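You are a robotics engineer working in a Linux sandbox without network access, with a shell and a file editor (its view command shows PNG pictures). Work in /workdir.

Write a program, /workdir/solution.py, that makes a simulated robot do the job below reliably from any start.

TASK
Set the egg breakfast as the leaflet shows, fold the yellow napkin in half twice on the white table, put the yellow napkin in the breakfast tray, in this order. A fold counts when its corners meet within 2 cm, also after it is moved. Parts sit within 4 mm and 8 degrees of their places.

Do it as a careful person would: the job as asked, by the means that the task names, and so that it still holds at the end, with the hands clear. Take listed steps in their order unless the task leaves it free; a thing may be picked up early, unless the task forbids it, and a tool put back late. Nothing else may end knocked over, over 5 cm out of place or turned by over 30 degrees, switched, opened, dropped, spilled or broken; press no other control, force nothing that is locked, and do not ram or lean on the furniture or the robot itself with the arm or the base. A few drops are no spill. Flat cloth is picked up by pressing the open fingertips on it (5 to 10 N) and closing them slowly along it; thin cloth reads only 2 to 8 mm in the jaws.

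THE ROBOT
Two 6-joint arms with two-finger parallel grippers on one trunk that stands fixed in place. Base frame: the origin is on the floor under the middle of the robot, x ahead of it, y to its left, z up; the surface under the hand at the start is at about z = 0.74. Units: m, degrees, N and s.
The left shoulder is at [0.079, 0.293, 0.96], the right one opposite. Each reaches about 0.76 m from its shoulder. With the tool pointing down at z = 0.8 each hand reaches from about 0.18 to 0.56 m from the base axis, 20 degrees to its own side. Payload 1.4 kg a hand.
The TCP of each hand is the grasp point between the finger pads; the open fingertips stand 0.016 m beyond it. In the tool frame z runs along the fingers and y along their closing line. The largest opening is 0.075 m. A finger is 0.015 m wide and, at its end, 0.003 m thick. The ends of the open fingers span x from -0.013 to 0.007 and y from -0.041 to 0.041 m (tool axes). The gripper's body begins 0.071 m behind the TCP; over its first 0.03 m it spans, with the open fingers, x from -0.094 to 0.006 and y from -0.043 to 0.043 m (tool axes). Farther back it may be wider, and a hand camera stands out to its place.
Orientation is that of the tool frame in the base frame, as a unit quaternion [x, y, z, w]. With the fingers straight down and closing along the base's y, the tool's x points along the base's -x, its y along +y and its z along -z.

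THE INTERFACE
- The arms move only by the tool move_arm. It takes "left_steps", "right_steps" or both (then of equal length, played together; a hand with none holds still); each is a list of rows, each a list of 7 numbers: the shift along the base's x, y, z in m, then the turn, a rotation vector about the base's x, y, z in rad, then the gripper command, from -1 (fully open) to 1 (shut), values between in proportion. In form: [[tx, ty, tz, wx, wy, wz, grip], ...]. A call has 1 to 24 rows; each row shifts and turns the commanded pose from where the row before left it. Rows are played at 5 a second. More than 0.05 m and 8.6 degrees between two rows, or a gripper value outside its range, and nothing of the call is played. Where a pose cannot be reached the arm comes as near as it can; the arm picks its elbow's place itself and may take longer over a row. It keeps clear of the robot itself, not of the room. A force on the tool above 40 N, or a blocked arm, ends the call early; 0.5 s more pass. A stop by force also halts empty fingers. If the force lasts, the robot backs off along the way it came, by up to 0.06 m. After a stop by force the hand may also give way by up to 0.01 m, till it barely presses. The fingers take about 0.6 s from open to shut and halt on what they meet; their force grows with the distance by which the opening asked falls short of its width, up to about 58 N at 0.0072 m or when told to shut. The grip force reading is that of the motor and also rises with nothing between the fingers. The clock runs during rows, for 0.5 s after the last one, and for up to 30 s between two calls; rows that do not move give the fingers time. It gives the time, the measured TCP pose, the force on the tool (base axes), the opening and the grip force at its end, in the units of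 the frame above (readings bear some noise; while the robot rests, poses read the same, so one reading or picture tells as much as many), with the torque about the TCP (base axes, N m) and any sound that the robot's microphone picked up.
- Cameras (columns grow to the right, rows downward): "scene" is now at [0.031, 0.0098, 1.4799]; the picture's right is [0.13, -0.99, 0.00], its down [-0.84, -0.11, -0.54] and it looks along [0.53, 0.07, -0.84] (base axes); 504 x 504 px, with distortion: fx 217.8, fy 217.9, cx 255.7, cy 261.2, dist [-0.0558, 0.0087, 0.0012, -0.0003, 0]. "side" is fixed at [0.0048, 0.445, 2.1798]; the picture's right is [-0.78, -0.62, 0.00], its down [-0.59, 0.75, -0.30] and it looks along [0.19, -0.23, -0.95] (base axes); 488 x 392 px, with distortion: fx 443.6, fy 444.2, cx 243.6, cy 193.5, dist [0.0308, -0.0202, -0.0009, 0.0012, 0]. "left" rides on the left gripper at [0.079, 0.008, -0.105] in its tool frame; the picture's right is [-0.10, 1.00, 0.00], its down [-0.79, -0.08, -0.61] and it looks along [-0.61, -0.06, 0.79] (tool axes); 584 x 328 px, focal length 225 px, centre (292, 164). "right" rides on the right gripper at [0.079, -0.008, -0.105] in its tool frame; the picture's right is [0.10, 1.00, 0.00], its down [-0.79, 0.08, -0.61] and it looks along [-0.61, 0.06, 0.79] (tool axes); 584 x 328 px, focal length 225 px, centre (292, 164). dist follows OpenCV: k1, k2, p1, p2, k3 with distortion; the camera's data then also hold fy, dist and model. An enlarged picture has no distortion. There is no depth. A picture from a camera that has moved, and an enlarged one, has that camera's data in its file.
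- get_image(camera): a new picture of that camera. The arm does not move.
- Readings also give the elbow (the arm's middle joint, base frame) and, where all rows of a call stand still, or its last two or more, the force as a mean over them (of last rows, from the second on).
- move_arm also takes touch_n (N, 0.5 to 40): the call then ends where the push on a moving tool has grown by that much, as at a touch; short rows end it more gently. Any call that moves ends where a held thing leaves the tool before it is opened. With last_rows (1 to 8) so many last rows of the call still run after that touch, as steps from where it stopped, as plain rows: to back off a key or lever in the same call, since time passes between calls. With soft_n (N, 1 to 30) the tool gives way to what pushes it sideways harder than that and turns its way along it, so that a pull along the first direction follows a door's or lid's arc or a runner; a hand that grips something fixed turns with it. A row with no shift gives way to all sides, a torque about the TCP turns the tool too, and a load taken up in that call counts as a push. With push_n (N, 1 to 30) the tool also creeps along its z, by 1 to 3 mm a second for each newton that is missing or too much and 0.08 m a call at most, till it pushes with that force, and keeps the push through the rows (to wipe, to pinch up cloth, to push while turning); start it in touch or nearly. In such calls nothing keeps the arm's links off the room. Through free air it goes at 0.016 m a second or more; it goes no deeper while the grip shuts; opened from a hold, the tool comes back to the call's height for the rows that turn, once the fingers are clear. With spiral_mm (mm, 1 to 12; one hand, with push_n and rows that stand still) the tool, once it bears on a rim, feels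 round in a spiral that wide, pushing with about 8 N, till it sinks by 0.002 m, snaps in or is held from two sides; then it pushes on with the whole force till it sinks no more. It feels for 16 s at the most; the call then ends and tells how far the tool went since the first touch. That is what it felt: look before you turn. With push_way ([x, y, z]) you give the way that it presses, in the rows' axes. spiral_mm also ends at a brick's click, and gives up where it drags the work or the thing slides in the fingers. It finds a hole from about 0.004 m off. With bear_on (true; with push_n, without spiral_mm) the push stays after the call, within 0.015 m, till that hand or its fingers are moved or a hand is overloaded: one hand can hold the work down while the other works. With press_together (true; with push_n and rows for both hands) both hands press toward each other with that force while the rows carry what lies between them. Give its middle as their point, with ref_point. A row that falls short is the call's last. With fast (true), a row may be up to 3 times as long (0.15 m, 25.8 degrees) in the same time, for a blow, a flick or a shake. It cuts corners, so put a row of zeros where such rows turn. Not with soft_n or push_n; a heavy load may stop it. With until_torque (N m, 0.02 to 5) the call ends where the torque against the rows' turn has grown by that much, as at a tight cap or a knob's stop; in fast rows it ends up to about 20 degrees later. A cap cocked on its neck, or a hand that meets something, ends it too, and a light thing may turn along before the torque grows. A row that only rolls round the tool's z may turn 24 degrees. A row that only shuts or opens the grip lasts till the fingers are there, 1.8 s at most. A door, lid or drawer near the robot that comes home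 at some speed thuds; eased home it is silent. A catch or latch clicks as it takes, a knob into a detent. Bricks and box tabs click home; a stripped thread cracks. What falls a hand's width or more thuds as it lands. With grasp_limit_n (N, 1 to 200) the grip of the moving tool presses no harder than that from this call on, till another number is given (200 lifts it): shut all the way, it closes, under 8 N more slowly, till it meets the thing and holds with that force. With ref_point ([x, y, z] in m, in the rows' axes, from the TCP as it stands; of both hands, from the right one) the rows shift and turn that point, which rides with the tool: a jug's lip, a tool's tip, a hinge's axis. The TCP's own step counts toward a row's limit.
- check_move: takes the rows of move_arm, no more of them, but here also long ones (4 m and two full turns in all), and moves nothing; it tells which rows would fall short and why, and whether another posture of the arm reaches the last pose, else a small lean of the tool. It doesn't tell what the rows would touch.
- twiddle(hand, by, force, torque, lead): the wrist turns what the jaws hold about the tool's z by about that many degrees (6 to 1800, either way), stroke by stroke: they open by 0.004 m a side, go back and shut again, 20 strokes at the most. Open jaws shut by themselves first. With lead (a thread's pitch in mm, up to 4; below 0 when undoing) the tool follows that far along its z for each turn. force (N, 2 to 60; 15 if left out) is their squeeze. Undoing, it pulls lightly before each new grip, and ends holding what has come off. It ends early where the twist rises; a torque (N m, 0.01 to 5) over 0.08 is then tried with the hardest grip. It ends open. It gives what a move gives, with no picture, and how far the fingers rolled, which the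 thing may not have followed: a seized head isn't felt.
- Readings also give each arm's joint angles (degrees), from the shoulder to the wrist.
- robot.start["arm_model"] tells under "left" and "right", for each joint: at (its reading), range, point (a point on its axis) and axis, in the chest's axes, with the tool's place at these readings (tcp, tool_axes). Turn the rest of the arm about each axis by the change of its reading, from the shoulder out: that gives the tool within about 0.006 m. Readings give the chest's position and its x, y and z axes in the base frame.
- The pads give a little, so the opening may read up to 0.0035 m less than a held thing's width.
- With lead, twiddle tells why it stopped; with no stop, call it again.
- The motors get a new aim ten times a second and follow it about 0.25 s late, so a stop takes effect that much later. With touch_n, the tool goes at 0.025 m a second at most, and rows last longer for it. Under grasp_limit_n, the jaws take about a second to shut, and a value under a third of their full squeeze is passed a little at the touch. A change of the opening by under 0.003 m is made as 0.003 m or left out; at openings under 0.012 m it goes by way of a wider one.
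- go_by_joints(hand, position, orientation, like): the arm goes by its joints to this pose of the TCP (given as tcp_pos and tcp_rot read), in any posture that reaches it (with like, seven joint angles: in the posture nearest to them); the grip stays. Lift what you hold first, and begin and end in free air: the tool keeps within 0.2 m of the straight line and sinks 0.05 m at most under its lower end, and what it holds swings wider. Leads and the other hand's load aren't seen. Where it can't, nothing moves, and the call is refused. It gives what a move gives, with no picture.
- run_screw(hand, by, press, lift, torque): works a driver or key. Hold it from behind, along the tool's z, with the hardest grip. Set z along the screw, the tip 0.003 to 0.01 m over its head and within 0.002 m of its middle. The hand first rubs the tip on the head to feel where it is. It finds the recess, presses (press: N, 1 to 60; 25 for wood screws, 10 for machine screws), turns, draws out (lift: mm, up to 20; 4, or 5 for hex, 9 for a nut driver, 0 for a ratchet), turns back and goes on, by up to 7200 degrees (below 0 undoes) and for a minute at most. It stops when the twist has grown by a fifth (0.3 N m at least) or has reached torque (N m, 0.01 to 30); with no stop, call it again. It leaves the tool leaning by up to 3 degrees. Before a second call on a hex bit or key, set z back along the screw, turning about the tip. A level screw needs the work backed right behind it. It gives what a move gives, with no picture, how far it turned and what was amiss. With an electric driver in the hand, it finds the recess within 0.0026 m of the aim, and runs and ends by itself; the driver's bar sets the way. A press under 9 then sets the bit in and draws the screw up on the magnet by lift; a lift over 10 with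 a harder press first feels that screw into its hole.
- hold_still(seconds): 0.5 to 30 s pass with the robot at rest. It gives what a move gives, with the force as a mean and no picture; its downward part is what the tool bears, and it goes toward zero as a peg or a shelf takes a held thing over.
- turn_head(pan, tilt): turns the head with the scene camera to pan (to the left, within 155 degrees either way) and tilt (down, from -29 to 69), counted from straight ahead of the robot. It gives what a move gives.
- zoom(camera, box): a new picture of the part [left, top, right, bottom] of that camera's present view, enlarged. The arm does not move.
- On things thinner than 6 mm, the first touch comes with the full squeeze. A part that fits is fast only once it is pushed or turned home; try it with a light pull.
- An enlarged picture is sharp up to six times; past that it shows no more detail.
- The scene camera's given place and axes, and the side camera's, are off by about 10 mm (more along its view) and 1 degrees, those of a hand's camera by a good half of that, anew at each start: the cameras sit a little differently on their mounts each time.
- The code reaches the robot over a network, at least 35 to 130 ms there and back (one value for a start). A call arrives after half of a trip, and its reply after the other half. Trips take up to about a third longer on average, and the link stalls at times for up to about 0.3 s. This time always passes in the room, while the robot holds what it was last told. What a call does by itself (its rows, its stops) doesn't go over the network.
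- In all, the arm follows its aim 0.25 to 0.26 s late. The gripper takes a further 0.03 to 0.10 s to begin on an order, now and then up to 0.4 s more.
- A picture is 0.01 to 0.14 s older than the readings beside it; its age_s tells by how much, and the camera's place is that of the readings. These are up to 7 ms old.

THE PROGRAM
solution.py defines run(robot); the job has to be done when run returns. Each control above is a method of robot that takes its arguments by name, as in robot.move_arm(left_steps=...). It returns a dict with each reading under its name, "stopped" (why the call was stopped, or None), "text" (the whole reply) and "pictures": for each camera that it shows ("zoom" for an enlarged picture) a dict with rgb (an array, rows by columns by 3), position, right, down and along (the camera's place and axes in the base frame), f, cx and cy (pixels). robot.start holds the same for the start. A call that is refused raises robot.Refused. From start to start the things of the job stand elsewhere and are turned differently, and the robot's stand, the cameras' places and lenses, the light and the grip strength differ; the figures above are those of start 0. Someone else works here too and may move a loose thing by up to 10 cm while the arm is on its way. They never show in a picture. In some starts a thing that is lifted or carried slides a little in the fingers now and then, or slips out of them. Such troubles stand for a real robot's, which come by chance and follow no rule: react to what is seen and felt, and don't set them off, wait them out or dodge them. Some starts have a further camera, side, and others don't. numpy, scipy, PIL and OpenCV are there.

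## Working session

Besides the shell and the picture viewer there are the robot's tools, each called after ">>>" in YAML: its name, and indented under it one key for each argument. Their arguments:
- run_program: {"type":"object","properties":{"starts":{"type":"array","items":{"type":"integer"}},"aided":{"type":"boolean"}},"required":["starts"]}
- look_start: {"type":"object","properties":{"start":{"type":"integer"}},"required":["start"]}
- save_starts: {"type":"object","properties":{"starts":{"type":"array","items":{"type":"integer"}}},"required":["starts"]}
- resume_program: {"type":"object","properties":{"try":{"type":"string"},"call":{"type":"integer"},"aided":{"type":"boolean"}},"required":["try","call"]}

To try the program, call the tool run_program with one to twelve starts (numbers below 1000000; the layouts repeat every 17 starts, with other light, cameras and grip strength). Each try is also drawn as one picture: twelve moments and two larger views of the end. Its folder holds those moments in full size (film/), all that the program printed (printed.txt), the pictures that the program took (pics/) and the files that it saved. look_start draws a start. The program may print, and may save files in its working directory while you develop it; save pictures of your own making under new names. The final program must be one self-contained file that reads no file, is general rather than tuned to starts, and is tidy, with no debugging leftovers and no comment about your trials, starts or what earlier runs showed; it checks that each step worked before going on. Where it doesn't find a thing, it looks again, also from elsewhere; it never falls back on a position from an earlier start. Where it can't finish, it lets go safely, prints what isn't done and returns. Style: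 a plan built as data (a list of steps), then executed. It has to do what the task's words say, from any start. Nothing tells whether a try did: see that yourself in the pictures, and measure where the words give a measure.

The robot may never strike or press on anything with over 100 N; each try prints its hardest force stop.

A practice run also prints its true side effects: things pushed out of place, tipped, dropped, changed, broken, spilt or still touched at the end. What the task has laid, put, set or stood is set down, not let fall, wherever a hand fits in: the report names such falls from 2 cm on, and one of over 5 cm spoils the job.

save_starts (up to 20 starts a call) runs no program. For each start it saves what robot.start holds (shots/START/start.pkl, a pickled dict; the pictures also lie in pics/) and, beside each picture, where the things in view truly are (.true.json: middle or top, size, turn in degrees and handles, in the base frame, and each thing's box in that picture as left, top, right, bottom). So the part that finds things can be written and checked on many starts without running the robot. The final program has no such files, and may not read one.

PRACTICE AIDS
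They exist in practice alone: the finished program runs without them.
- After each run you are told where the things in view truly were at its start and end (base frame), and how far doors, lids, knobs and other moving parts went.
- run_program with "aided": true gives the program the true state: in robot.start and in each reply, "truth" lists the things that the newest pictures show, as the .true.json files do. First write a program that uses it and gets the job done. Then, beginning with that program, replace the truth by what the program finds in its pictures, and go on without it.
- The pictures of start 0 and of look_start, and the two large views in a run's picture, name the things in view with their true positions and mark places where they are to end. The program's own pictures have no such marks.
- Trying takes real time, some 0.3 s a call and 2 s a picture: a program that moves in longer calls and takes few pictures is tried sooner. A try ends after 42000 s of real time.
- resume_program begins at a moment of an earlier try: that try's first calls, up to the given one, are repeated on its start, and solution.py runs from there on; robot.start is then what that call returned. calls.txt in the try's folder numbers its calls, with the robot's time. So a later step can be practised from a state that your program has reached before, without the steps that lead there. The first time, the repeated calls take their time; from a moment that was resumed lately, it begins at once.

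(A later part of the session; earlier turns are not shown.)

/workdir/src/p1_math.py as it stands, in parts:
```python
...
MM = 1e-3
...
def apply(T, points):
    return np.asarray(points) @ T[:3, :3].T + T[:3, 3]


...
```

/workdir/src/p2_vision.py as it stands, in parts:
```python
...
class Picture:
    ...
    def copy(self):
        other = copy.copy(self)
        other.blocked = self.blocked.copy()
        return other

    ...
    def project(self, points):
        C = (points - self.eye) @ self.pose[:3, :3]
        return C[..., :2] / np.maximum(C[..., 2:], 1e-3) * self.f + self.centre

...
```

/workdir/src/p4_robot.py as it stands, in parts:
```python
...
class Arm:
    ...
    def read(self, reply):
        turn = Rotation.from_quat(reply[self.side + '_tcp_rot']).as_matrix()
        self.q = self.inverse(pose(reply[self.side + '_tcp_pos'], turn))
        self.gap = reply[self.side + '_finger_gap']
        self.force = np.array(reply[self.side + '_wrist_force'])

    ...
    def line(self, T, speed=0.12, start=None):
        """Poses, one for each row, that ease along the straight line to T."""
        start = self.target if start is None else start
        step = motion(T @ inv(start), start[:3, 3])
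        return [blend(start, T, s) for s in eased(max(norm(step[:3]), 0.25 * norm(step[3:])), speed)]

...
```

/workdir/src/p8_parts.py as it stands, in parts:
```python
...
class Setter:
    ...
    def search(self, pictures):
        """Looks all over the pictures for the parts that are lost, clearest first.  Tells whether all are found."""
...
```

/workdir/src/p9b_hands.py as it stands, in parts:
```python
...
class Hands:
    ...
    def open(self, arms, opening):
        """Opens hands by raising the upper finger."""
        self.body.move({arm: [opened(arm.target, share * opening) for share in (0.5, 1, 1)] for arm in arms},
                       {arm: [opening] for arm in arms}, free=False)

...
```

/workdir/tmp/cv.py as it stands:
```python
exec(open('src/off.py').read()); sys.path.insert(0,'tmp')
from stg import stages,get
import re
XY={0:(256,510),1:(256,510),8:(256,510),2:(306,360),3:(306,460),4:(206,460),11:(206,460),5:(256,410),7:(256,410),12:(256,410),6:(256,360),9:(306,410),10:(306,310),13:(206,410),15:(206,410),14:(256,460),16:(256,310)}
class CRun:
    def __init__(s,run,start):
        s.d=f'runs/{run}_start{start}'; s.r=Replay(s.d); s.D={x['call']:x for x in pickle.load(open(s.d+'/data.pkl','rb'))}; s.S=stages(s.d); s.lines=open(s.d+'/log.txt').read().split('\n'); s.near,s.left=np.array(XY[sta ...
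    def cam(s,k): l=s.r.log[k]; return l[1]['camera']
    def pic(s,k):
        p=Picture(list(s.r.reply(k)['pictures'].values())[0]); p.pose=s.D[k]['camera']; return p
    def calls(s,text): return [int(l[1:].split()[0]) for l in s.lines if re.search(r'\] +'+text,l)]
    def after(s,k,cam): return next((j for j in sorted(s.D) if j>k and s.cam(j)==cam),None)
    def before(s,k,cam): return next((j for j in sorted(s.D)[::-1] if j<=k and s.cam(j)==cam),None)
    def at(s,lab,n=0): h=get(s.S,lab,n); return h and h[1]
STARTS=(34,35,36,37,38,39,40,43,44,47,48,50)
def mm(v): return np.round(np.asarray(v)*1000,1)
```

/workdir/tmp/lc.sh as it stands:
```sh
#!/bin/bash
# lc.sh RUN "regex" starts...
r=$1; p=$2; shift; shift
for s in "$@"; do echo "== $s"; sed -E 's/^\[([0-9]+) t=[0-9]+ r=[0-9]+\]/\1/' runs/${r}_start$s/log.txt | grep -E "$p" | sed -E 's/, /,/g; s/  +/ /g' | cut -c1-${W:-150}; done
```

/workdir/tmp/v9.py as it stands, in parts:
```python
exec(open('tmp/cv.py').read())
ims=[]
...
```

View /workdir/tmp/m.png

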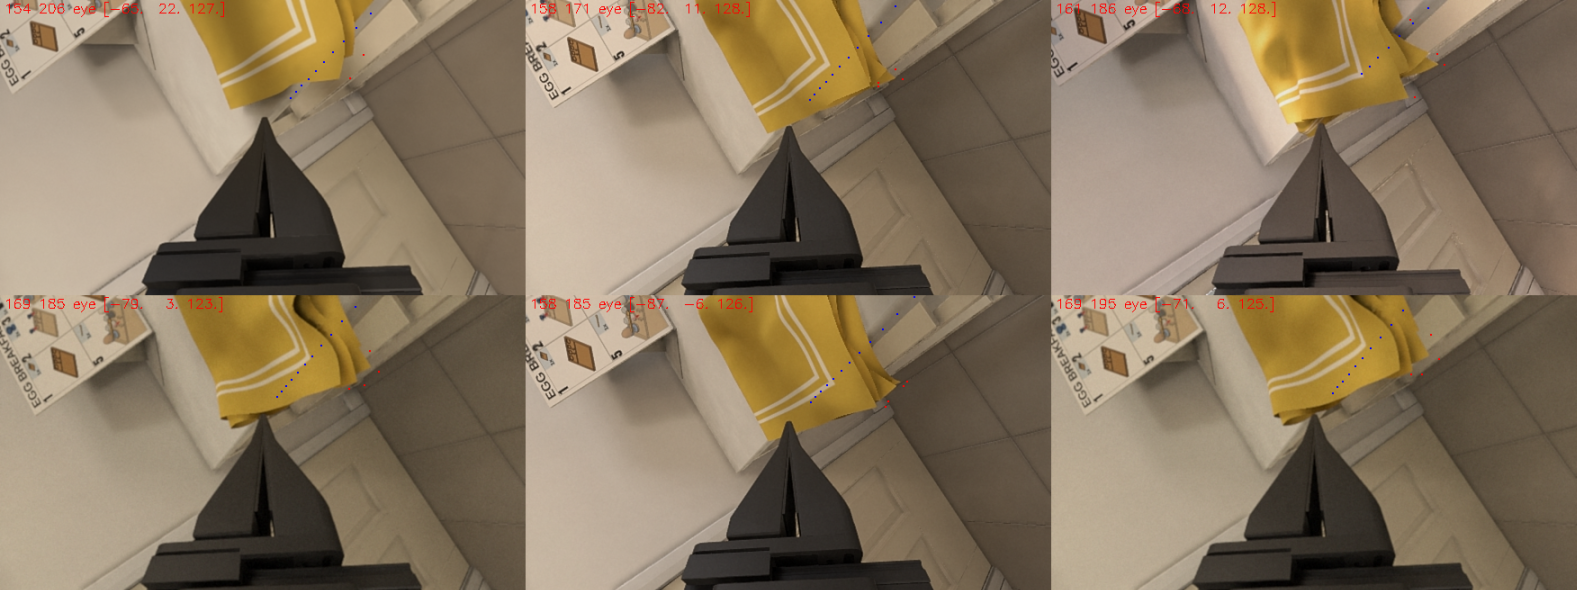

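```bash
cd /workdir; cat src/p5_belief.py; sed -n 1,110p src/p2_vision.py; grep -n "def is_yellow" -A8 src/p2_vision.py
```

```text
# ---------------------------------------------------------------- calibration

class Belief:
    """A Kalman filter over the tray's pose and the errors of the cameras' mounts and of the arms."""
    SCENE, TRAY = slice(0, 6), slice(6, 9)
    JOINTS, MOUNT = {'left': slice(9, 24), 'right': slice(30, 45)}, {'left': slice(24, 30), 'right': slice(45, 51)}

    def __init__(self, body):
        self.body = body
        joints, sag = np.radians([0.6, 0.5, 0.6, 2.5, 1.6, 3]), np.radians([0.3, 0.3, 0.3])
        base, mount = np.r_[[12 * MM] * 3, [0.4 * DEG] * 3], np.r_[4 * MM, 4 * MM, 8 * MM, [0.45 * DEG] * 3]
        scene = np.r_[7 * MM, 7 * MM, 15 * MM, [0.8 * DEG] * 3]
        self.P = np.diag(np.r_[scene, np.zeros(3), np.tile(np.r_[joints, sag, base, mount], 2)] ** 2)
        self.x = np.zeros(len(self.P))
        for arm in body.arms:
            self.x[self.JOINTS[arm.side]][6:9] = np.radians([0.35, 0, 0.45])
            middle = pose([0.4, 0.3 * arm.sign, 0.85], pointing(0))
            self.pin(arm, arm.inverse(middle), lambda T: T[:3, 3] - middle[:3, 3], 2.5 * MM)

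    def pin(self, arm, q, miss, noise):
        """Learns that miss, a function of the tool's true pose at the motor angles q, is about zero."""
        def value(x):
            return np.atleast_1d(miss(arm.true(q, x[self.JOINTS[arm.side]])))

        H = np.array([value(self.x + step) - value(self.x) for step in 1e-5 * np.eye(len(self.x))]).T / 1e-5
        self.update(H, H @ self.P @ H.T + noise ** 2 * np.eye(len(H)), -value(self.x), 0)

    def feel(self, arm, spot, normal, offset):
        """Learns that a spot of the tool rests on the plane with that normal and offset."""
        base = slice(self.JOINTS[arm.side].start + 9, self.JOINTS[arm.side].start + 12)
        self.P[base, base] += np.outer(normal, normal) * (4 * MM) ** 2
        self.pin(arm, arm.q, lambda T: apply(T, spot) @ normal - offset, 0.5 * MM)

    def update(self, H, before, change, after):
        """Takes in that the quantities H @ x, with a covariance `before`, have changed and now have another."""
        gain = self.P @ H.T @ np.linalg.inv(before)
        self.x += gain @ change
        self.P -= gain @ (before - after) @ gain.T
        for arm in self.body.arms:
            arm.errors = self.x[self.JOINTS[arm.side]].copy()

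    @property
    def tray(self):
        return self.tray_at(self.x)

    def tray_at(self, x):
        east, north, turn = x[self.TRAY]
        return pose([east, north, TABLE], rot(turn * Z))

    def put_tray(self, T, shift=8 * MM, turn=3 * DEG):
        """Forgets where the tray was, and takes T as the new guess."""
        self.x[self.TRAY] = T[0, 3], T[1, 3], heading(T[:, 0])
        self.P[self.TRAY], self.P[:, self.TRAY] = 0, 0
        self.P[self.TRAY, self.TRAY] = np.diag([shift, shift, turn]) ** 2

    def loosen_tray(self, by):
        """Allows for the tray having been nudged."""
        self.P[self.TRAY, self.TRAY] += np.diag([by, by, by / 0.2]) ** 2

    def mount(self, arm, x):
        return arm.mount @ nudge(x[self.MOUNT[arm.side]], np.zeros(3))

    def camera(self, arm, x):
        """The true pose of an arm's camera or, with no arm, of the scene camera."""
        if arm is None:
            return Picture.placed(self.body.lenses['scene']) @ nudge(x[self.SCENE], np.zeros(3))
        return arm.true(arm.q, x[self.JOINTS[arm.side]]) @ self.mount(arm, x)

    def look(self, arm=None, around=None):
        """A picture with its true pose: the whole view, or one enlarged to hold the points `around`."""
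        name = arm.side if arm else 'scene'
        lens, camera = self.body.lenses[name], self.camera(arm, self.x)
        picture = self.body.picture(name, None if around is None else frame(lens, apply(inv(camera), around)))
        picture.pose = camera
        if arm:
            for hull in Fingers(arm.gap).hulls():
                picture.block(apply(arm.pose, hull), 3 * picture.f / lens['f'])
        return picture

    def observe(self, camera, relative, slack, fitted, least):
        """Learns from a good fit of a shape whose pose in the camera's frame is relative(x)."""
        T = camera @ relative(self.x)
        steps = 1e-5 * np.eye(len(self.x))
        H = np.array([motion(camera @ relative(self.x + step) @ inv(T), T[:3, 3]) for step in steps]).T / 1e-5
        S = H @ self.P @ H.T + slack
        fit = fitted(T, S)
        if fit.support < least or fit.count < 20 or fit.strain > 60:
            return None
        self.update(H, S, fit.x, np.linalg.inv(fit.information / 4 + np.linalg.inv(S)))
        return fit

    def see_tray(self, arm, pictures, within, load=(), search=False, least=0.3):
        """Learns from the tray's edges, which lie `within` some distance of where they should, or have to be searched for."""
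        def fitted(T, doubt):
            fits = [Fit(Laden(load), pictures, T, doubt, within)]
            if search and fits[0].support < 0.75:
                ways, turns = ((X, Y), (0, -4, 4)) if arm else ((X, Y, 2.5 * unit(pictures[0].eye - T[:3, 3])), (0, -1, 1))
                fits.append(seek(pictures[0], Laden(load), T, doubt, T[:3, 3], 2 * within, ways, np.outer(turns, DEG * Z)))
            return max(fits, key=lambda fit: fit.support)

        slack = spread(1.8 * MM, 0.3 * DEG) if arm else spread(0.6 * MM, 0.15 * DEG)
        return self.observe(pictures[0].pose, lambda x: inv(self.camera(arm, x)) @ self.tray_at(x), slack, fitted, least)

    def see_fingers(self, arm, picture):
        """Learns from the fingers' outline how the hand's camera is mounted."""
        blocked, picture.blocked = picture.blocked, np.zeros_like(picture.blocked)
        ways = (picture.pose[:3, :3] * [1, 1, 2]).T
        fit = self.observe(picture.pose, lambda x: inv(self.mount(arm, x)), spread(0.3 * MM, 0.1 * DEG),
                           lambda T, doubt: seek(picture, Fingers(arm.gap), T, doubt, T[:3, 3], 14 * MM, ways), 0.65)
        if fit:
            self.P[self.MOUNT[arm.side]] = self.P[:, self.MOUNT[arm.side]] = 0
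        picture.pose, picture.blocked = self.camera(arm, self.x), blocked
        return fit


def frame(lens, points):
    """The box of a camera's picture, in its own proportions, that holds points of the camera's frame."""
    size = np.array(lens['rgb'].shape[1::-1], float)
    pixels = points[:, :2] / np.maximum(points[:, 2:], 0.02) * lens['f'] + [lens['cx'], lens['cy']]
    low, high = np.clip(pixels.min(0), 0, size), np.clip(pixels.max(0), 0, size)
    half = size * max(((high - low) / size).max(), 1 / 6) / 2
    middle = np.clip((low + high) / 2, half, size - half)
    return np.r_[middle - half, middle + half]

# ---------------------------------------------------------------- pictures and outline fitting

class Picture:
    """An undistorted picture.  Its channels are log brightness, log red/blue and log red/green."""

    def __init__(self, data):
        self.rgb = data['rgb']
        self.size = np.array(self.rgb.shape[1::-1])
        self.pose = self.placed(data)
        self.f, self.centre = data['f'], np.array([data['cx'], data['cy']]) - 0.5
        log = np.log(cv2.GaussianBlur(self.rgb.astype(np.float32), (0, 0), 0.7) + 12)
        self.channels = np.dstack([log.mean(2), log[..., 0] - log[..., 2], log[..., 0] - log[..., 1]])
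        self.blocked, self.blurred = np.zeros(self.rgb.shape[:2], np.uint8), {}

    @staticmethod
    def placed(data):
        """The camera's pose as the robot gives it."""
        axes = np.array([data['right'], data['down'], data['along']]).T
        return pose(data['position'], Rotation.from_matrix(axes).as_matrix())

    def copy(self):
        other = copy.copy(self)
        other.blocked = self.blocked.copy()
        return other

    @property
    def eye(self):
        return self.pose[:3, 3]

    def depth(self, points):
        return (points - self.eye) @ self.pose[:3, 2]

    def project(self, points):
        C = (points - self.eye) @ self.pose[:3, :3]
        return C[..., :2] / np.maximum(C[..., 2:], 1e-3) * self.f + self.centre

    def onto(self, pixels, z):
        """Where the pixels' rays meet the level plane at height z."""
        flat = (np.asarray(pixels, float) - self.centre) / self.f
        rays = flat @ self.pose[:3, :2].T + self.pose[:3, 2]
        return self.eye + rays * ((z - self.eye[2]) / rays[..., 2:])

    def scale(self, point):
        """Pixels to the metre at a point."""
        return self.f / max(float(self.depth(point)), 0.08)

    def slopes(self, blur):
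        """The steps of the channels to the right and downwards, at a scale of so many pixels."""
        blur = 0.8 * 1.4 ** round(np.log(max(blur / 0.8, 1)) / np.log(1.4))
        if blur not in self.blurred:
            smooth = cv2.GaussianBlur(self.channels, (0, 0), np.sqrt(blur ** 2 - 0.49))
            self.blurred[blur] = [np.gradient(smooth, axis=axis) * np.float32(blur / 0.8) for axis in (1, 0)]
        return self.blurred[blur]

    def white(self):
        """The channels of the white table, which is most of what is bright at its height."""
        pixels = self.project(lattice(np.arange(0.3, 0.66, 0.01)[:, None] * X + TABLE * Z,
                                      np.arange(-0.7, 0.3, 0.01)[:, None] * Y))
        values = sample(self.channels, pixels[None, self.shows(pixels)])[0]
        values = values[values[:, 1] <= np.percentile(values[:, 1], 20) + 0.3]
        return np.median(values[values[:, 0] >= np.median(values[:, 0])], axis=0)

    def shows(self, pixels, border=3):
        inside = ((pixels > border) & (pixels < self.size - 1 - border)).all(-1)
        at = np.clip(pixels, 0, self.size - 1).astype(int)
        return inside & (self.blocked[at[..., 1], at[..., 0]] == 0)

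    def block(self, points, grow=2):
        """Rules out the part of the picture that a convex body covers."""
        points = points[self.depth(points) > 0.01]
        if len(points) > 2:
            hull = cv2.convexHull(np.clip(self.project(points), -3e4, 3e4).astype(np.int32))
            cv2.fillConvexPoly(self.blocked, hull, 1)
            cv2.polylines(self.blocked, [hull], True, 1, 2 * int(grow) + 1)


def sample(image, pixels):
    pixels = pixels.astype(np.float32)
    return cv2.remap(image, pixels[..., 0], pixels[..., 1], cv2.INTER_LINEAR, borderMode=cv2.BORDER_REPLICATE)


# Edges run so that the body is on their left as the camera sees it.  An edge detector gets the steps
# of the channels across an edge, from the body outwards, and tells how much each looks like its edge.

def any_edge(step):
    return (step[..., 0] / 0.035) ** 2 + (step[..., 1] / 0.03) ** 2


def lit_edge(step):
    return (np.minimum(step[..., 0], -0.3 * step[..., 0]) / 0.03) ** 2


def dark_edge(step):
    return (np.maximum(step[..., 0], 0) / 0.08) ** 2


def gated(step, colour_change):
    """Edges count as far as the colour changes across them in the expected way."""
    return np.clip(5 * uniform_filter1d(colour_change, 5, axis=-1), 0, 1) ** 2 * any_edge(step)


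def wood_edge(step):
    return gated(step, (0.17 * step[..., 1] - step[..., 2]) / 0.11)


def blue_edge(step):
    return gated(step, step[..., 1] / 0.3)


133:def is_yellow(tint):
134-    return tint[..., 1] - tint[..., 2] - 2 * np.maximum(redness(tint), 0) > 0.38
135-
136-
137-def is_wood(tint):
138-    return (tint[..., 1] > 0.3) & ~is_yellow(tint)
139-
140-
141-def is_dark(tint):
```

```bash
cd /workdir; cat > tmp/k3.py <<'E'
import sys,re,json,numpy as np
run=sys.argv[1]
import glob
for d in sorted(glob.glob(f'runs/{run}_start*')):
    L=open(d+'/log.txt').read().split('\n'); s=d.split('start')[1]
    var=[l.split('variant')[1] for l in L if 'variant' in l]
    out=[]
    for lab in ('both','hang 0','fold 0','fold 1','fold 2','fold 3','release 0','release 1','FOLD 1'):
        for l in L:
            m=re.search(r'\] +'+lab+r' (\[\[.*?\]\])',l)
            if m:
                K=np.array(json.loads(m.group(1))); r=re.search(r'R(\[.*?\])g',l); R=np.array(json.loads(r.group(1))) if r else None
                f=lambda v:','.join(map(str,v))
                if lab in('both','hang 0'): out.append(f'{lab}: 3-R {f(K[3]-R)}' if R is not None else lab)
                elif lab=='fold 0': out.append(f'f0: K0 {f(K[0])} 3-R {f(K[3]-R)}')
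                elif lab in('release 0',): out.append(f'{lab[0]}{lab[-1]}: K0 {K[0][0]} 3-0 {f(K[3]-K[0])}')
                elif lab in('release 1','FOLD 1'): pass
                else: out.append(f'{lab[0]}{lab[-1]}: K0 {K[0][0]} 3-R {f(K[3]-R)} R-0 {f(R-K[0])}')
                break
    print(s,*var); print('   ',' | '.join(out))
E
python3 tmp/k3.py 030; python3 tmp/k3.py 029
```

```text
154  tail 23 tight 0
    both: 3-R -11,-39,-14 | hang 0: 3-R -22,-23,-8 | f0: K0 403,136,0 3-R -19,-26,-7 | f1: K0 408 3-R -20,-29,-6 R-0 33,27,72 | f2: K0 408 3-R -16,-31,2 R-0 32,30,43 | f3: K0 408 3-R -17,-32,-1 R-0 27,32,16 | r0: K0 401 3-0 1,2,1
156  tail 30 tight 6
    both: 3-R -14,-44,-14 | hang 0: 3-R -24,-24,9 | f0: K0 428,71,0 3-R -28,-30,-6 | f1: K0 445 3-R -28,-34,-2 R-0 27,44,77 | f2: K0 446 3-R -25,-35,4 R-0 32,40,51 | f3: K0 447 3-R -18,-36,15 R-0 27,42,21 | r0: K0 447 3-0 -22,12,2
157  tail 23 tight 12
    both: 3-R -35,-45,0 | hang 0: 3-R -42,-23,16 | f0: K0 452,59,0 3-R -40,-21,17 | f1: K0 455 3-R -36,-23,24 R-0 35,29,68 | f2: K0 456 3-R -33,-24,30 R-0 27,30,39 | f3: K0 456 3-R -30,-25,31 R-0 23,31,15 | r0: K0 455 3-0 -58,15,10
158  tail 30 tight 0
    both: 3-R -19,-37,-15 | hang 0: 3-R -21,-32,-7 | f0: K0 392,23,0 3-R -17,-33,-6 | f1: K0 396 3-R -19,-34,-6 R-0 45,32,74 | f2: K0 395 3-R -17,-34,-2 R-0 37,29,45 | f3: K0 394 3-R -11,-36,7 R-0 32,30,19 | r0: K0 393 3-0 13,0,4
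159  tail 23 tight 6
    both: 3-R -21,-39,-17 | hang 0: 3-R -29,-33,-2 | f0: K0 389,-24,0 3-R -26,-32,-4 | f1: K0 387 3-R -27,-34,1 R-0 51,32,77 | f2: K0 387 3-R -27,-33,3 R-0 33,33,47 | f3: K0 390 3-R -29,-32,4 R-0 25,36,23 | r0: K0 389 3-0 -18,6,11
160  tail 23 tight 0
    both: 3-R -19,-38,-13 | hang 0: 3-R -20,-29,15 | f0: K0 416,15,0 3-R -23,-30,8 | f1: K0 429 3-R -17,-17,21 R-0 32,31,69 | f2: K0 431 3-R -14,-19,24 R-0 32,31,45 | f3: K0 431 3-R -12,-19,24 R-0 27,32,21 | r0: K0 430 3-0 -26,15,9
161  tail 30 tight 6
    both: 3-R -14,-43,-12 | hang 0: 3-R -25,-15,16 | f0: K0 456,102,0 3-R -21,-18,20 | f1: K0 471 3-R -16,-18,24 R-0 36,39,70 | f2: K0 470 3-R -12,-19,26 R-0 31,32,43 | f3: K0 471 3-R -12,-20,26 R-0 22,32,22 | r0: K0 471 3-0 -30,4,8
162  tail 30 tight 12
    both: 3-R -32,-45,-4 | hang 0: 3-R -44,-20,15 | f0: K0 394,16,0 3-R -41,-20,14 | f1: K0 399 3-R -44,-22,7 R-0 42,32,73 | f2: K0 399 3-R -38,-19,16 R-0 37,25,45 | f3: K0 397 3-R -36,-17,19 R-0 30,24,23 | r0: K0 397 3-0 -18,10,0
163  tail 23 tight 0
    both: 3-R -19,-39,-16 | hang 0: 3-R -22,-38,-1 | f0: K0 375,-74,0 3-R -22,-34,-2 | f1: K0 372 3-R -21,-37,0 R-0 50,31,74 | f2: K0 372 3-R -20,-38,5 R-0 35,33,46 | f3: K0 372 3-R -16,-38,8 R-0 27,31,18 | r0: K0 372 3-0 -7,2,2
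166  tail 30 tight 6
    both: 3-R -15,-36,-6 | hang 0: 3-R -29,-25,14 | f0: K0 423,15,3 3-R -29,-25,10 | f1: K0 444 3-R -24,-26,17 R-0 21,29,55 | f2: K0 446 3-R -20,-25,21 R-0 29,25,30 | f3: K0 446 3-R -14,-20,28 R-0 23,25,4 | r0: K0 441 3-0 -16,6,13
167  tail 23 tight 12
    both: 3-R -32,-46,-5 | hang 0: 3-R -42,-23,7 | f0: K0 415,83,3 3-R -42,-25,-1 | f1: K0 421 3-R -42,-27,6 R-0 42,37,81 | f2: K0 422 3-R -39,-28,14 R-0 33,34,48 | f3: K0 423 3-R -34,-29,19 R-0 30,41,21 | r0: K0 422 3-0 -26,2,0
169  tail 30 tight 0
    both: 3-R -23,-37,-17 | hang 0: 3-R -30,-32,1 | f0: K0 383,-83,0 3-R -26,-31,-1 | f1: K0 381 3-R -28,-28,0 R-0 52,33,71 | f2: K0 382 3-R -27,-29,3 R-0 30,34,44 | f3: K0 382 3-R -25,-31,7 R-0 25,34,19 | r0: K0 382 3-0 -13,8,0
136  tail 24 release 9 pat True
    both: 3-R -22,-37,-16 | hang 0: 3-R -23,-28,-6 | f0: K0 412,111,3 3-R -19,-33,2 | f1: K0 410 3-R -17,-32,12 R-0 10,48,69 | f2: K0 410 3-R -16,-32,16 R-0 -3,48,37 | f3: K0 410 3-R -13,-33,17 R-0 -10,49,14 | r0: K0 409 3-0 -37,13,3
137  tail 16 release 14 pat True
    both: 3-R -10,-40,-16 | hang 0: 3-R -18,-26,-11 | f0: K0 397,140,0 3-R -15,-32,-8 | f1: K0 398 3-R -16,-33,-9 R-0 22,25,76 | f2: K0 401 3-R -15,-34,-2 R-0 27,35,50 | f3: K0 401 3-R -9,-35,3 R-0 21,36,23 | r0: K0 394 3-0 -9,3,0
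138  tail 32 release 9 pat False
    both: 3-R -21,-36,-18 | hang 0: 3-R -20,-38,-5 | f0: K0 390,-30,0 3-R -17,-34,-7 | f1: K0 381 3-R -17,-38,-4 R-0 58,32,72 | f2: K0 381 3-R -17,-40,-1 R-0 36,39,44 | f3: K0 381 3-R -15,-41,4 R-0 31,40,19 | r0: K0 381 3-0 -4,3,1
139  tail 24 release 14 pat False
    both: 3-R -4,-48,-18 | hang 0: 3-R -21,-35,-17 | f0: K0 394,75,0 3-R -14,-41,-14 | f1: K0 393 3-R -20,-39,-17 R-0 27,54,71 | f2: K0 391 3-R -9,-46,-1 R-0 29,45,45 | f3: K0 389 3-R -8,-45,4 R-0 25,44,22 | r0: K0 389 3-0 2,9,1
140  tail 32 release 14 pat True
    
141  tail 16 release 9 pat False
    both: 3-R -22,-37,-18 | hang 0: 3-R -5,-22,17 | f0: K0 386,19,1 3-R -2,-21,18 | f1: K0 378 3-R -1,-27,18 R-0 57,38,77 | f2: K0 378 3-R 4,-26,18 R-0 37,41,43 | f3: K0 379 3-R -9,-36,14 R-0 32,45,22 | r0: K0 378 3-0 -1,9,12
142  tail 24 release 9 pat True
    both: 3-R -22,-34,-19 | hang 0: 3-R -20,-39,-4 | f0: K0 378,-27,0 3-R -19,-38,-8 | f1: K0 375 3-R -19,-40,-5 R-0 48,35,73 | f2: K0 375 3-R -17,-41,1 R-0 32,38,45 | f3: K0 377 3-R -10,-41,11 R-0 25,39,17 | r0: K0 377 3-0 -6,3,6
145  tail 32 release 9 pat False
    both: 3-R -11,-46,-24 | hang 0: 3-R -24,-47,-14 | f0: K0 420,32,0 3-R -17,-44,-17 | f1: K0 420 3-R -16,-51,-8 R-0 -9,45,75 | f2: K0 418 3-R -10,-53,3 R-0 -22,47,48 | f3: K0 420 3-R -19,-48,-12 R-0 -27,49,20 | r0: K0 416 3-0 -46,2,0
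146  tail 16 release 14 pat True
    
149  tail 24 release 14 pat False
    both: 3-R -1,-44,-22 | hang 0: 3-R -12,-43,-13 | f0: K0 416,19,0 3-R -9,-47,-16 | f1: K0 417 3-R -10,-46,-15 R-0 -7,70,74 | f2: K0 417 3-R -11,-46,-14 R-0 -20,71,45 | f3: K0 418 3-R 1,-50,1 R-0 -26,75,17 | r0: K0 418 3-0 -25,22,0
150  tail 32 release 14 pat True
    both: 3-R -15,-39,-14 | hang 0: 3-R -27,-28,-2 | f0: K0 411,92,0 3-R -26,-28,-8 | f1: K0 414 3-R -27,-29,-2 R-0 24,25,73 | f2: K0 414 3-R -26,-30,2 R-0 27,31,49 | f3: K0 394 3-R -19,-32,12 R-0 42,30,21 | r0: K0 392 3-0 6,0,3
152  tail 16 release 9 pat False
    both: 3-R -22,-38,-17 | hang 0: 3-R -24,-35,12 | f0: K0 394,-82,0 3-R -23,-35,6 | f1: K0 390 3-R -19,-36,14 R-0 52,39,72 | f2: K0 390 3-R -14,-33,24 R-0 27,45,42 | f3: K0 390 3-R -8,-31,28 R-0 21,44,16 | r0: K0 390 3-0 -12,15,10
```

```bash
cd /workdir; python3 tmp/ov.py 030 110 1.45 5 "160,156,161,163:both+R,hang 0,fold 2+R,fold 3,release 0:3" && echo ok
```

```text
ok
```

View /workdir/tmp/m.png

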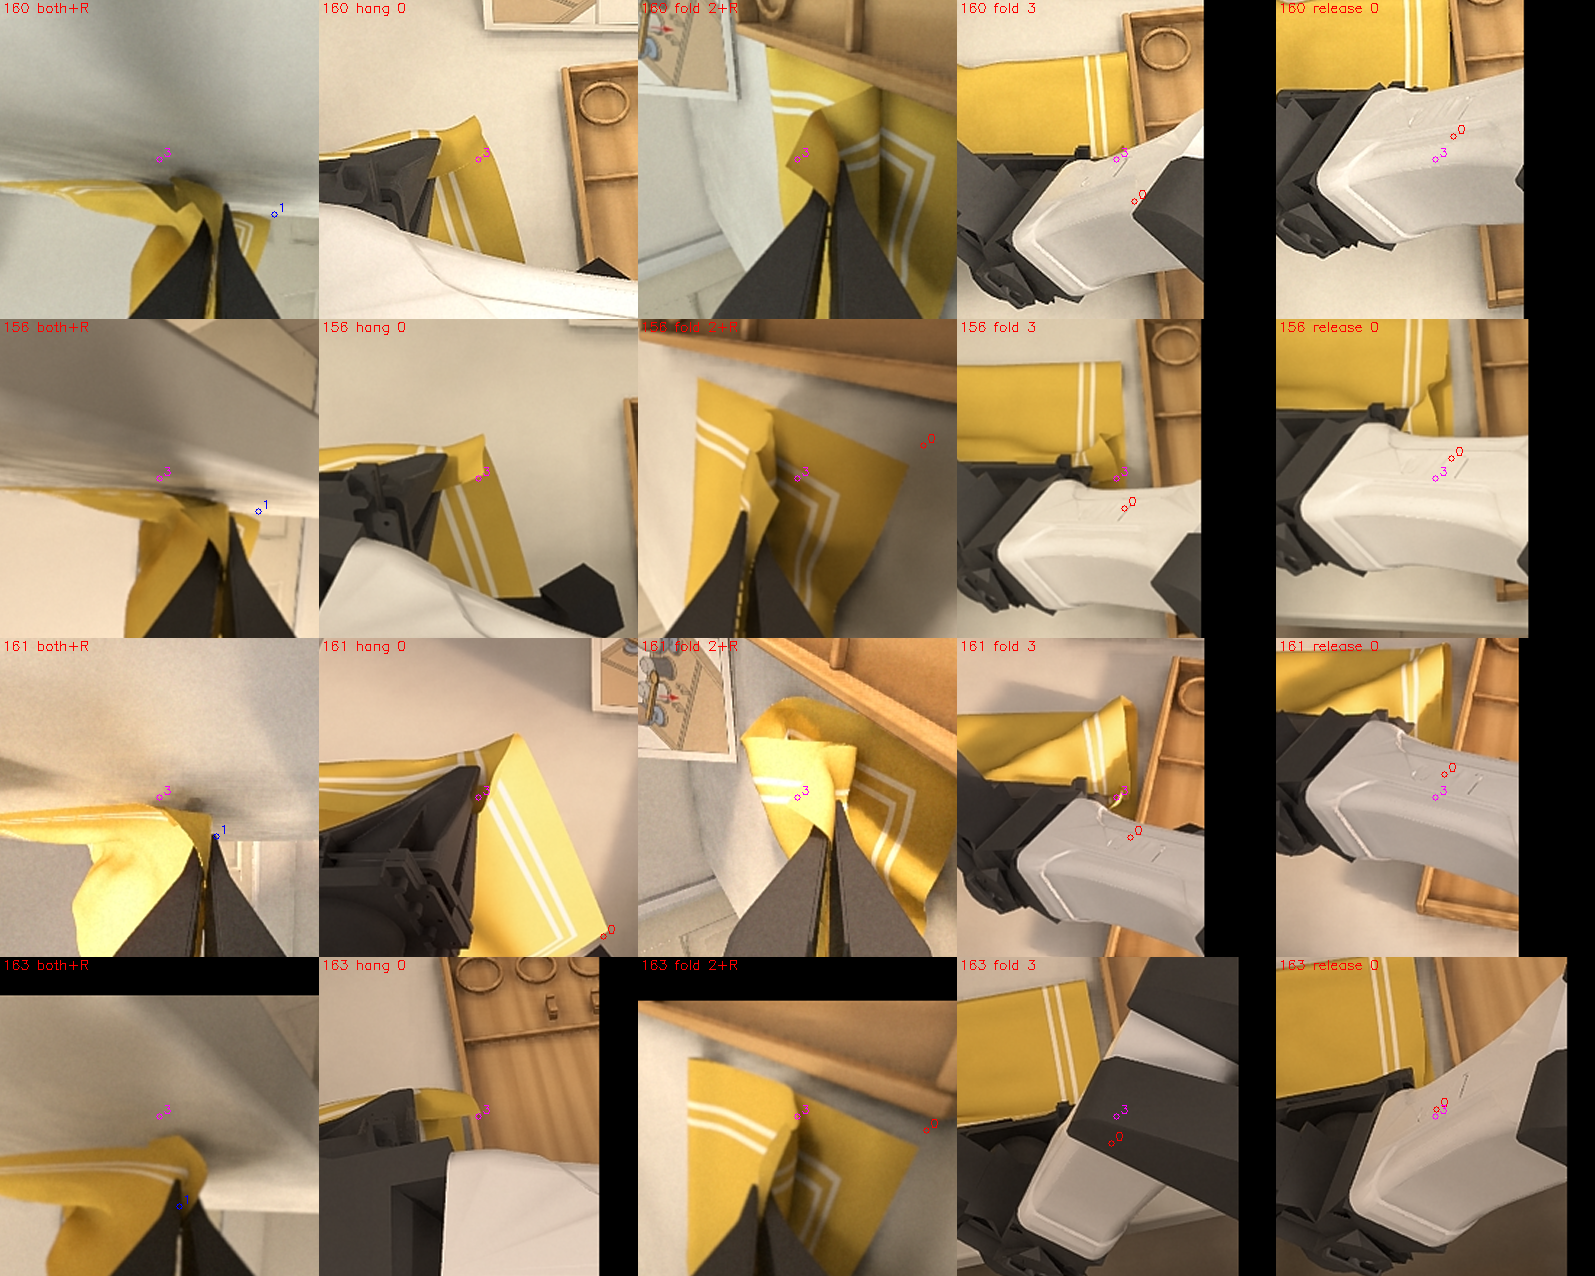

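```bash
cd /workdir; cat > tmp/v10.py <<'E'
exec(open('tmp/cv.py').read())
import json
ims=[]; lab=sys.argv[1]; side=sys.argv[2] if len(sys.argv)>2 else 'right'; i=side=='right'
for run,ss in (('029',(136,137,138,139,141,142,145,149,150,152)),('030',(154,156,157,158,159,160,161,162,163,166,167,169))):
  for s in ss:
    r=CRun(run,s); k=r.after(r.calls(lab+r' \[\[')[0],side); p=r.pic(k); T=r.D[k]['arms'][i]
    def get(l): 
        t=next(x for x in r.lines if re.search(r'\] +'+l+r' \[\[',x)); return np.array(json.loads(re.search(r'\[\[.*?\]\]',t).group(0))),re.search(side[0].upper()+r'(\[.*?\])g',t)
    R=json.loads(get('fold 3')[1].group(1)); K=get('FOLD 1')[0]
    c=p.project(apply(T,np.array([7,0,0])*MM)); half,scale=62,2.0
    M=np.array([[scale,0,(half-c[0])*scale],[0,scale,(half-c[1])*scale]]); im=cv2.warpAffine(p.rgb[...,::-1].copy(),M,(int(2*half*scale),)*2,flags=cv2.INTER_CUBIC)
    for t in (0,10,20,30,40):
        q=M@np.r_[p.project(apply(T,np.array([7,0,16-t])*MM)),1]; cv2.line(im,(int(q[0])+25,int(q[1])),(int(q[0])+35,int(q[1])),(0,0,255),1); cv2.putText(im,str(t),(int(q[0])+37,int(q[1])+4),0,.35,(0,0,255),1)
    cv2.putText(im,f'{s}: {R[0]-K[2+i][0]}',(2,14),0,.5,(255,0,0),2); ims.append((R[0]-K[2+i][0],im))
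ims=[im for _,im in sorted(ims,key=lambda t:t[0])]; cols=6
while len(ims)%cols: ims.append(0*ims[0])
cv2.imwrite('tmp/m.png',np.vstack([np.hstack(ims[i:i+cols]) for i in range(0,len(ims),cols)]))
E
python3 tmp/v10.py "hang 0" && echo ok
```

```text
ok
```

View /workdir/tmp/m.png

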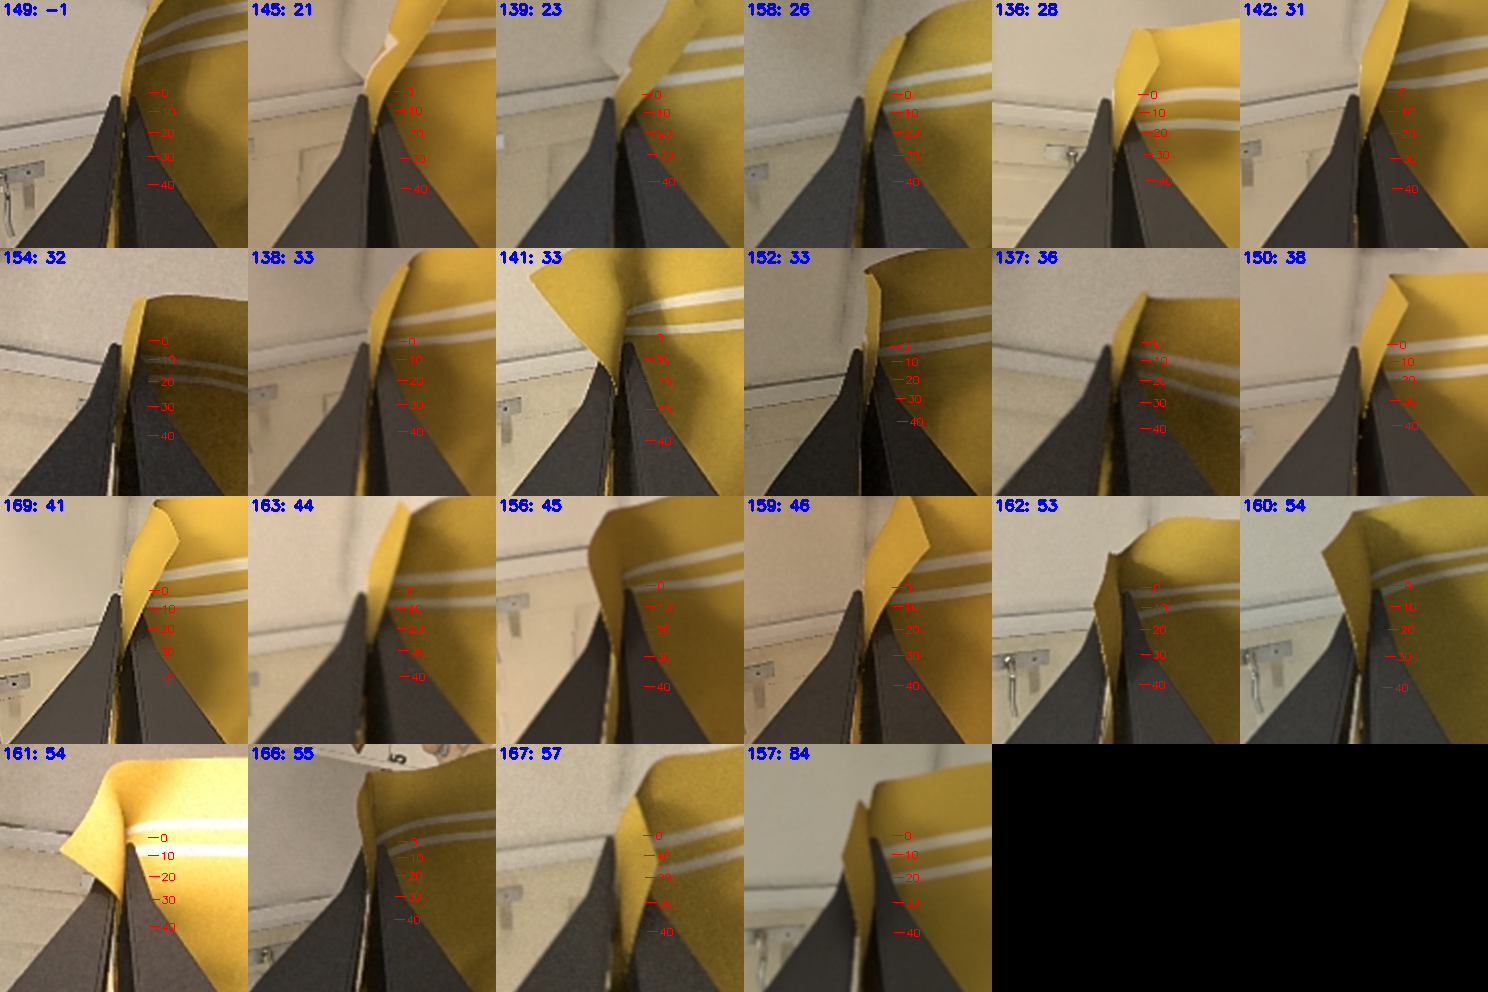

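```bash
cd /workdir; W=190 tmp/lc.sh 030 "FOLD|stroke|jutting|grip|fold again|sight|corner|felt" 154 167 | awk '/^==/{p=0;print} /FOLD 1/{p=1} p; /FOLD 2/{p=0}'; python3 tmp/ov.py 030 120 1.3 5 "154:fold again 0+L,fold again 1+L,fold again 2+L,fold again 5+L,FOLD 2:03" "157,167,163:fold again 0+L,fold again 1+L,fold again 2,fold again 3,FOLD 2:03" && echo ok
```

```text
== 154
120 FOLD 1 [[403,134,0],[370,489,0],[369,486,4],[403,136,1]] 3-0:[0,2,1] 2-1:[-1,-3,4] 
126 felt [0. 0. 1.] [ 0. -0. 1.9]
128 stroke [425,442] [0,60] did [0,60] 
131 jutting 372 over 33 moved [7,5] true [[402,-324,0],[369,28,-10],[366,27,5],[402,-322,1]]
134 felt [0. 0. 1.] [ 0. -0. 1.1]
136 stroke [432,507] [0,-9] did [-1,-9] 
139 jutting 372 over 26 moved [0,2] true [[404,-330,0],[369,23,-6],[367,21,5],[404,-328,1]]
143 grip True hold [-23,22,-14] 
144 gripped [[404,190,0],[373,539,20],[369,537,22],[403,193,0]] 3-0:[-1,3,0] 2-1:[-4,-2,2] L[395,523,14]g1.8
146 corner moved [-7,-2] err [-5,0]
149 fold again 0 [[413,180,0],[395,213,83],[390,215,79],[414,181,1]] [[-18,33,83],[-23,35,79],[1,1,1]] max 91 L[415,230,76]g1.8
151 sight left moved [8,-6,2] err [-1,-2] z 7 seen [11,-6]
153 fold again 1 [[422,173,0],[407,191,50],[402,193,47],[422,173,1]] [[-15,18,50],[-20,20,47],[0,0,1]] max 55 L[427,209,45]g1.8
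155 sight left moved [2,-4,1] err [-7,2] z 8 seen [9,-7]
157 fold again 2 [[422,172,0],[411,200,83],[405,202,80],[423,172,1]] [[-11,28,83],[-17,30,80],[1,0,1]] max 88 L[431,217,76]g1.8
159 sight left moved [3,-1,1] err [0,-1] z 6 seen [4,-1]
161 fold again 3 [[430,167,0],[417,184,49],[411,186,45],[430,166,1]] [[-13,17,49],[-19,19,45],[0,-1,1]] max 53 L[437,201,44]g1.8
163 sight left moved [-2,-3,4] err [-9,2] z 9 seen [8,-5]
165 fold again 4 [[431,166,0],[417,194,82],[412,196,79],[432,165,0]] [[-14,28,82],[-19,30,79],[1,-1,0]] max 88 L[437,210,75]g1.8
167 sight left moved [5,-1,1] err [-2,-1] z 6 seen [6,-1]
169 fold again 5 [[438,161,0],[424,177,51],[418,179,47],[439,161,0]] [[-14,16,51],[-20,18,47],[1,0,0]] max 56 L[444,194,46]g1.8
171 sight left moved [-1,-2,3] err [-10,1] z 9 seen [8,-5]
173 fold again 6 [[445,155,0],[429,169,27],[423,171,23],[443,153,1]] [[-16,14,27],[-22,16,23],[-2,-2,1]] max 36 L[448,185,21]g1.8
177 fold again 7 [[445,155,0],[418,161,17],[421,162,10],[443,153,1]] [[-27,6,17],[-24,7,10],[-2,-2,1]] max 32 L[434,144,78]g11.7
185 FOLD 2 [[443,155,0],[411,161,12],[418,163,4],[441,153,1]] [[-32,6,12],[-25,8,4],[-2,-2,1]] max 35 
== 167
117 FOLD 1 [[422,79,0],[377,420,0],[385,430,0],[396,80,0]] 3-0:[-26,1,0] 2-1:[8,10,0] 
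123 felt [0. 0. 1.] [ 0. -0. 1.4]
125 stroke [439,379] [0,71] did [-1,70] 
128 jutting 379 over 27 moved [-2,0] true [[415,-324,0],[373,15,-8],[374,21,-8],[389,-322,0]]
132 grip True hold [-24,18,-12] 
133 gripped [[417,148,0],[377,485,19],[374,491,24],[390,149,0]] 3-0:[-27,1,0] 2-1:[-3,6,5] L[403,479,12]g1.8
135 corner moved [-4,-1] err [1,1]
138 fold again 0 [[421,143,0],[389,169,77],[385,164,78],[397,139,0]] [[-32,26,77],[-36,21,78],[-24,-4,0]] max 88 L[416,176,76]g1.8
140 sight left moved [0,-7,0] err [-2,-1] z 5 seen [0,-7]
142 fold again 1 [[421,142,0],[388,148,42],[384,144,43],[398,136,0]] [[-33,6,42],[-37,2,43],[-23,-6,0]] max 57 L[415,155,42]g1.8
144 sight left moved [1,-1,0] err [-1,1] z 5 seen [2,-2]
146 fold again 2 [[424,139,0],[388,148,14],[384,144,15],[400,133,1]] [[-36,9,14],[-40,5,15],[-24,-6,1]] max 43 L[416,154,18]g1.8
150 fold again 3 [[423,139,0],[390,144,8],[386,137,8],[400,133,0]] [[-33,5,8],[-37,-2,8],[-23,-6,0]] max 38 L[403,109,77]g11.7
159 FOLD 2 [[423,139,0],[388,145,4],[386,139,0],[400,133,0]] [[-35,6,4],[-37,0,0],[-23,-6,0]] max 37 
ok
```

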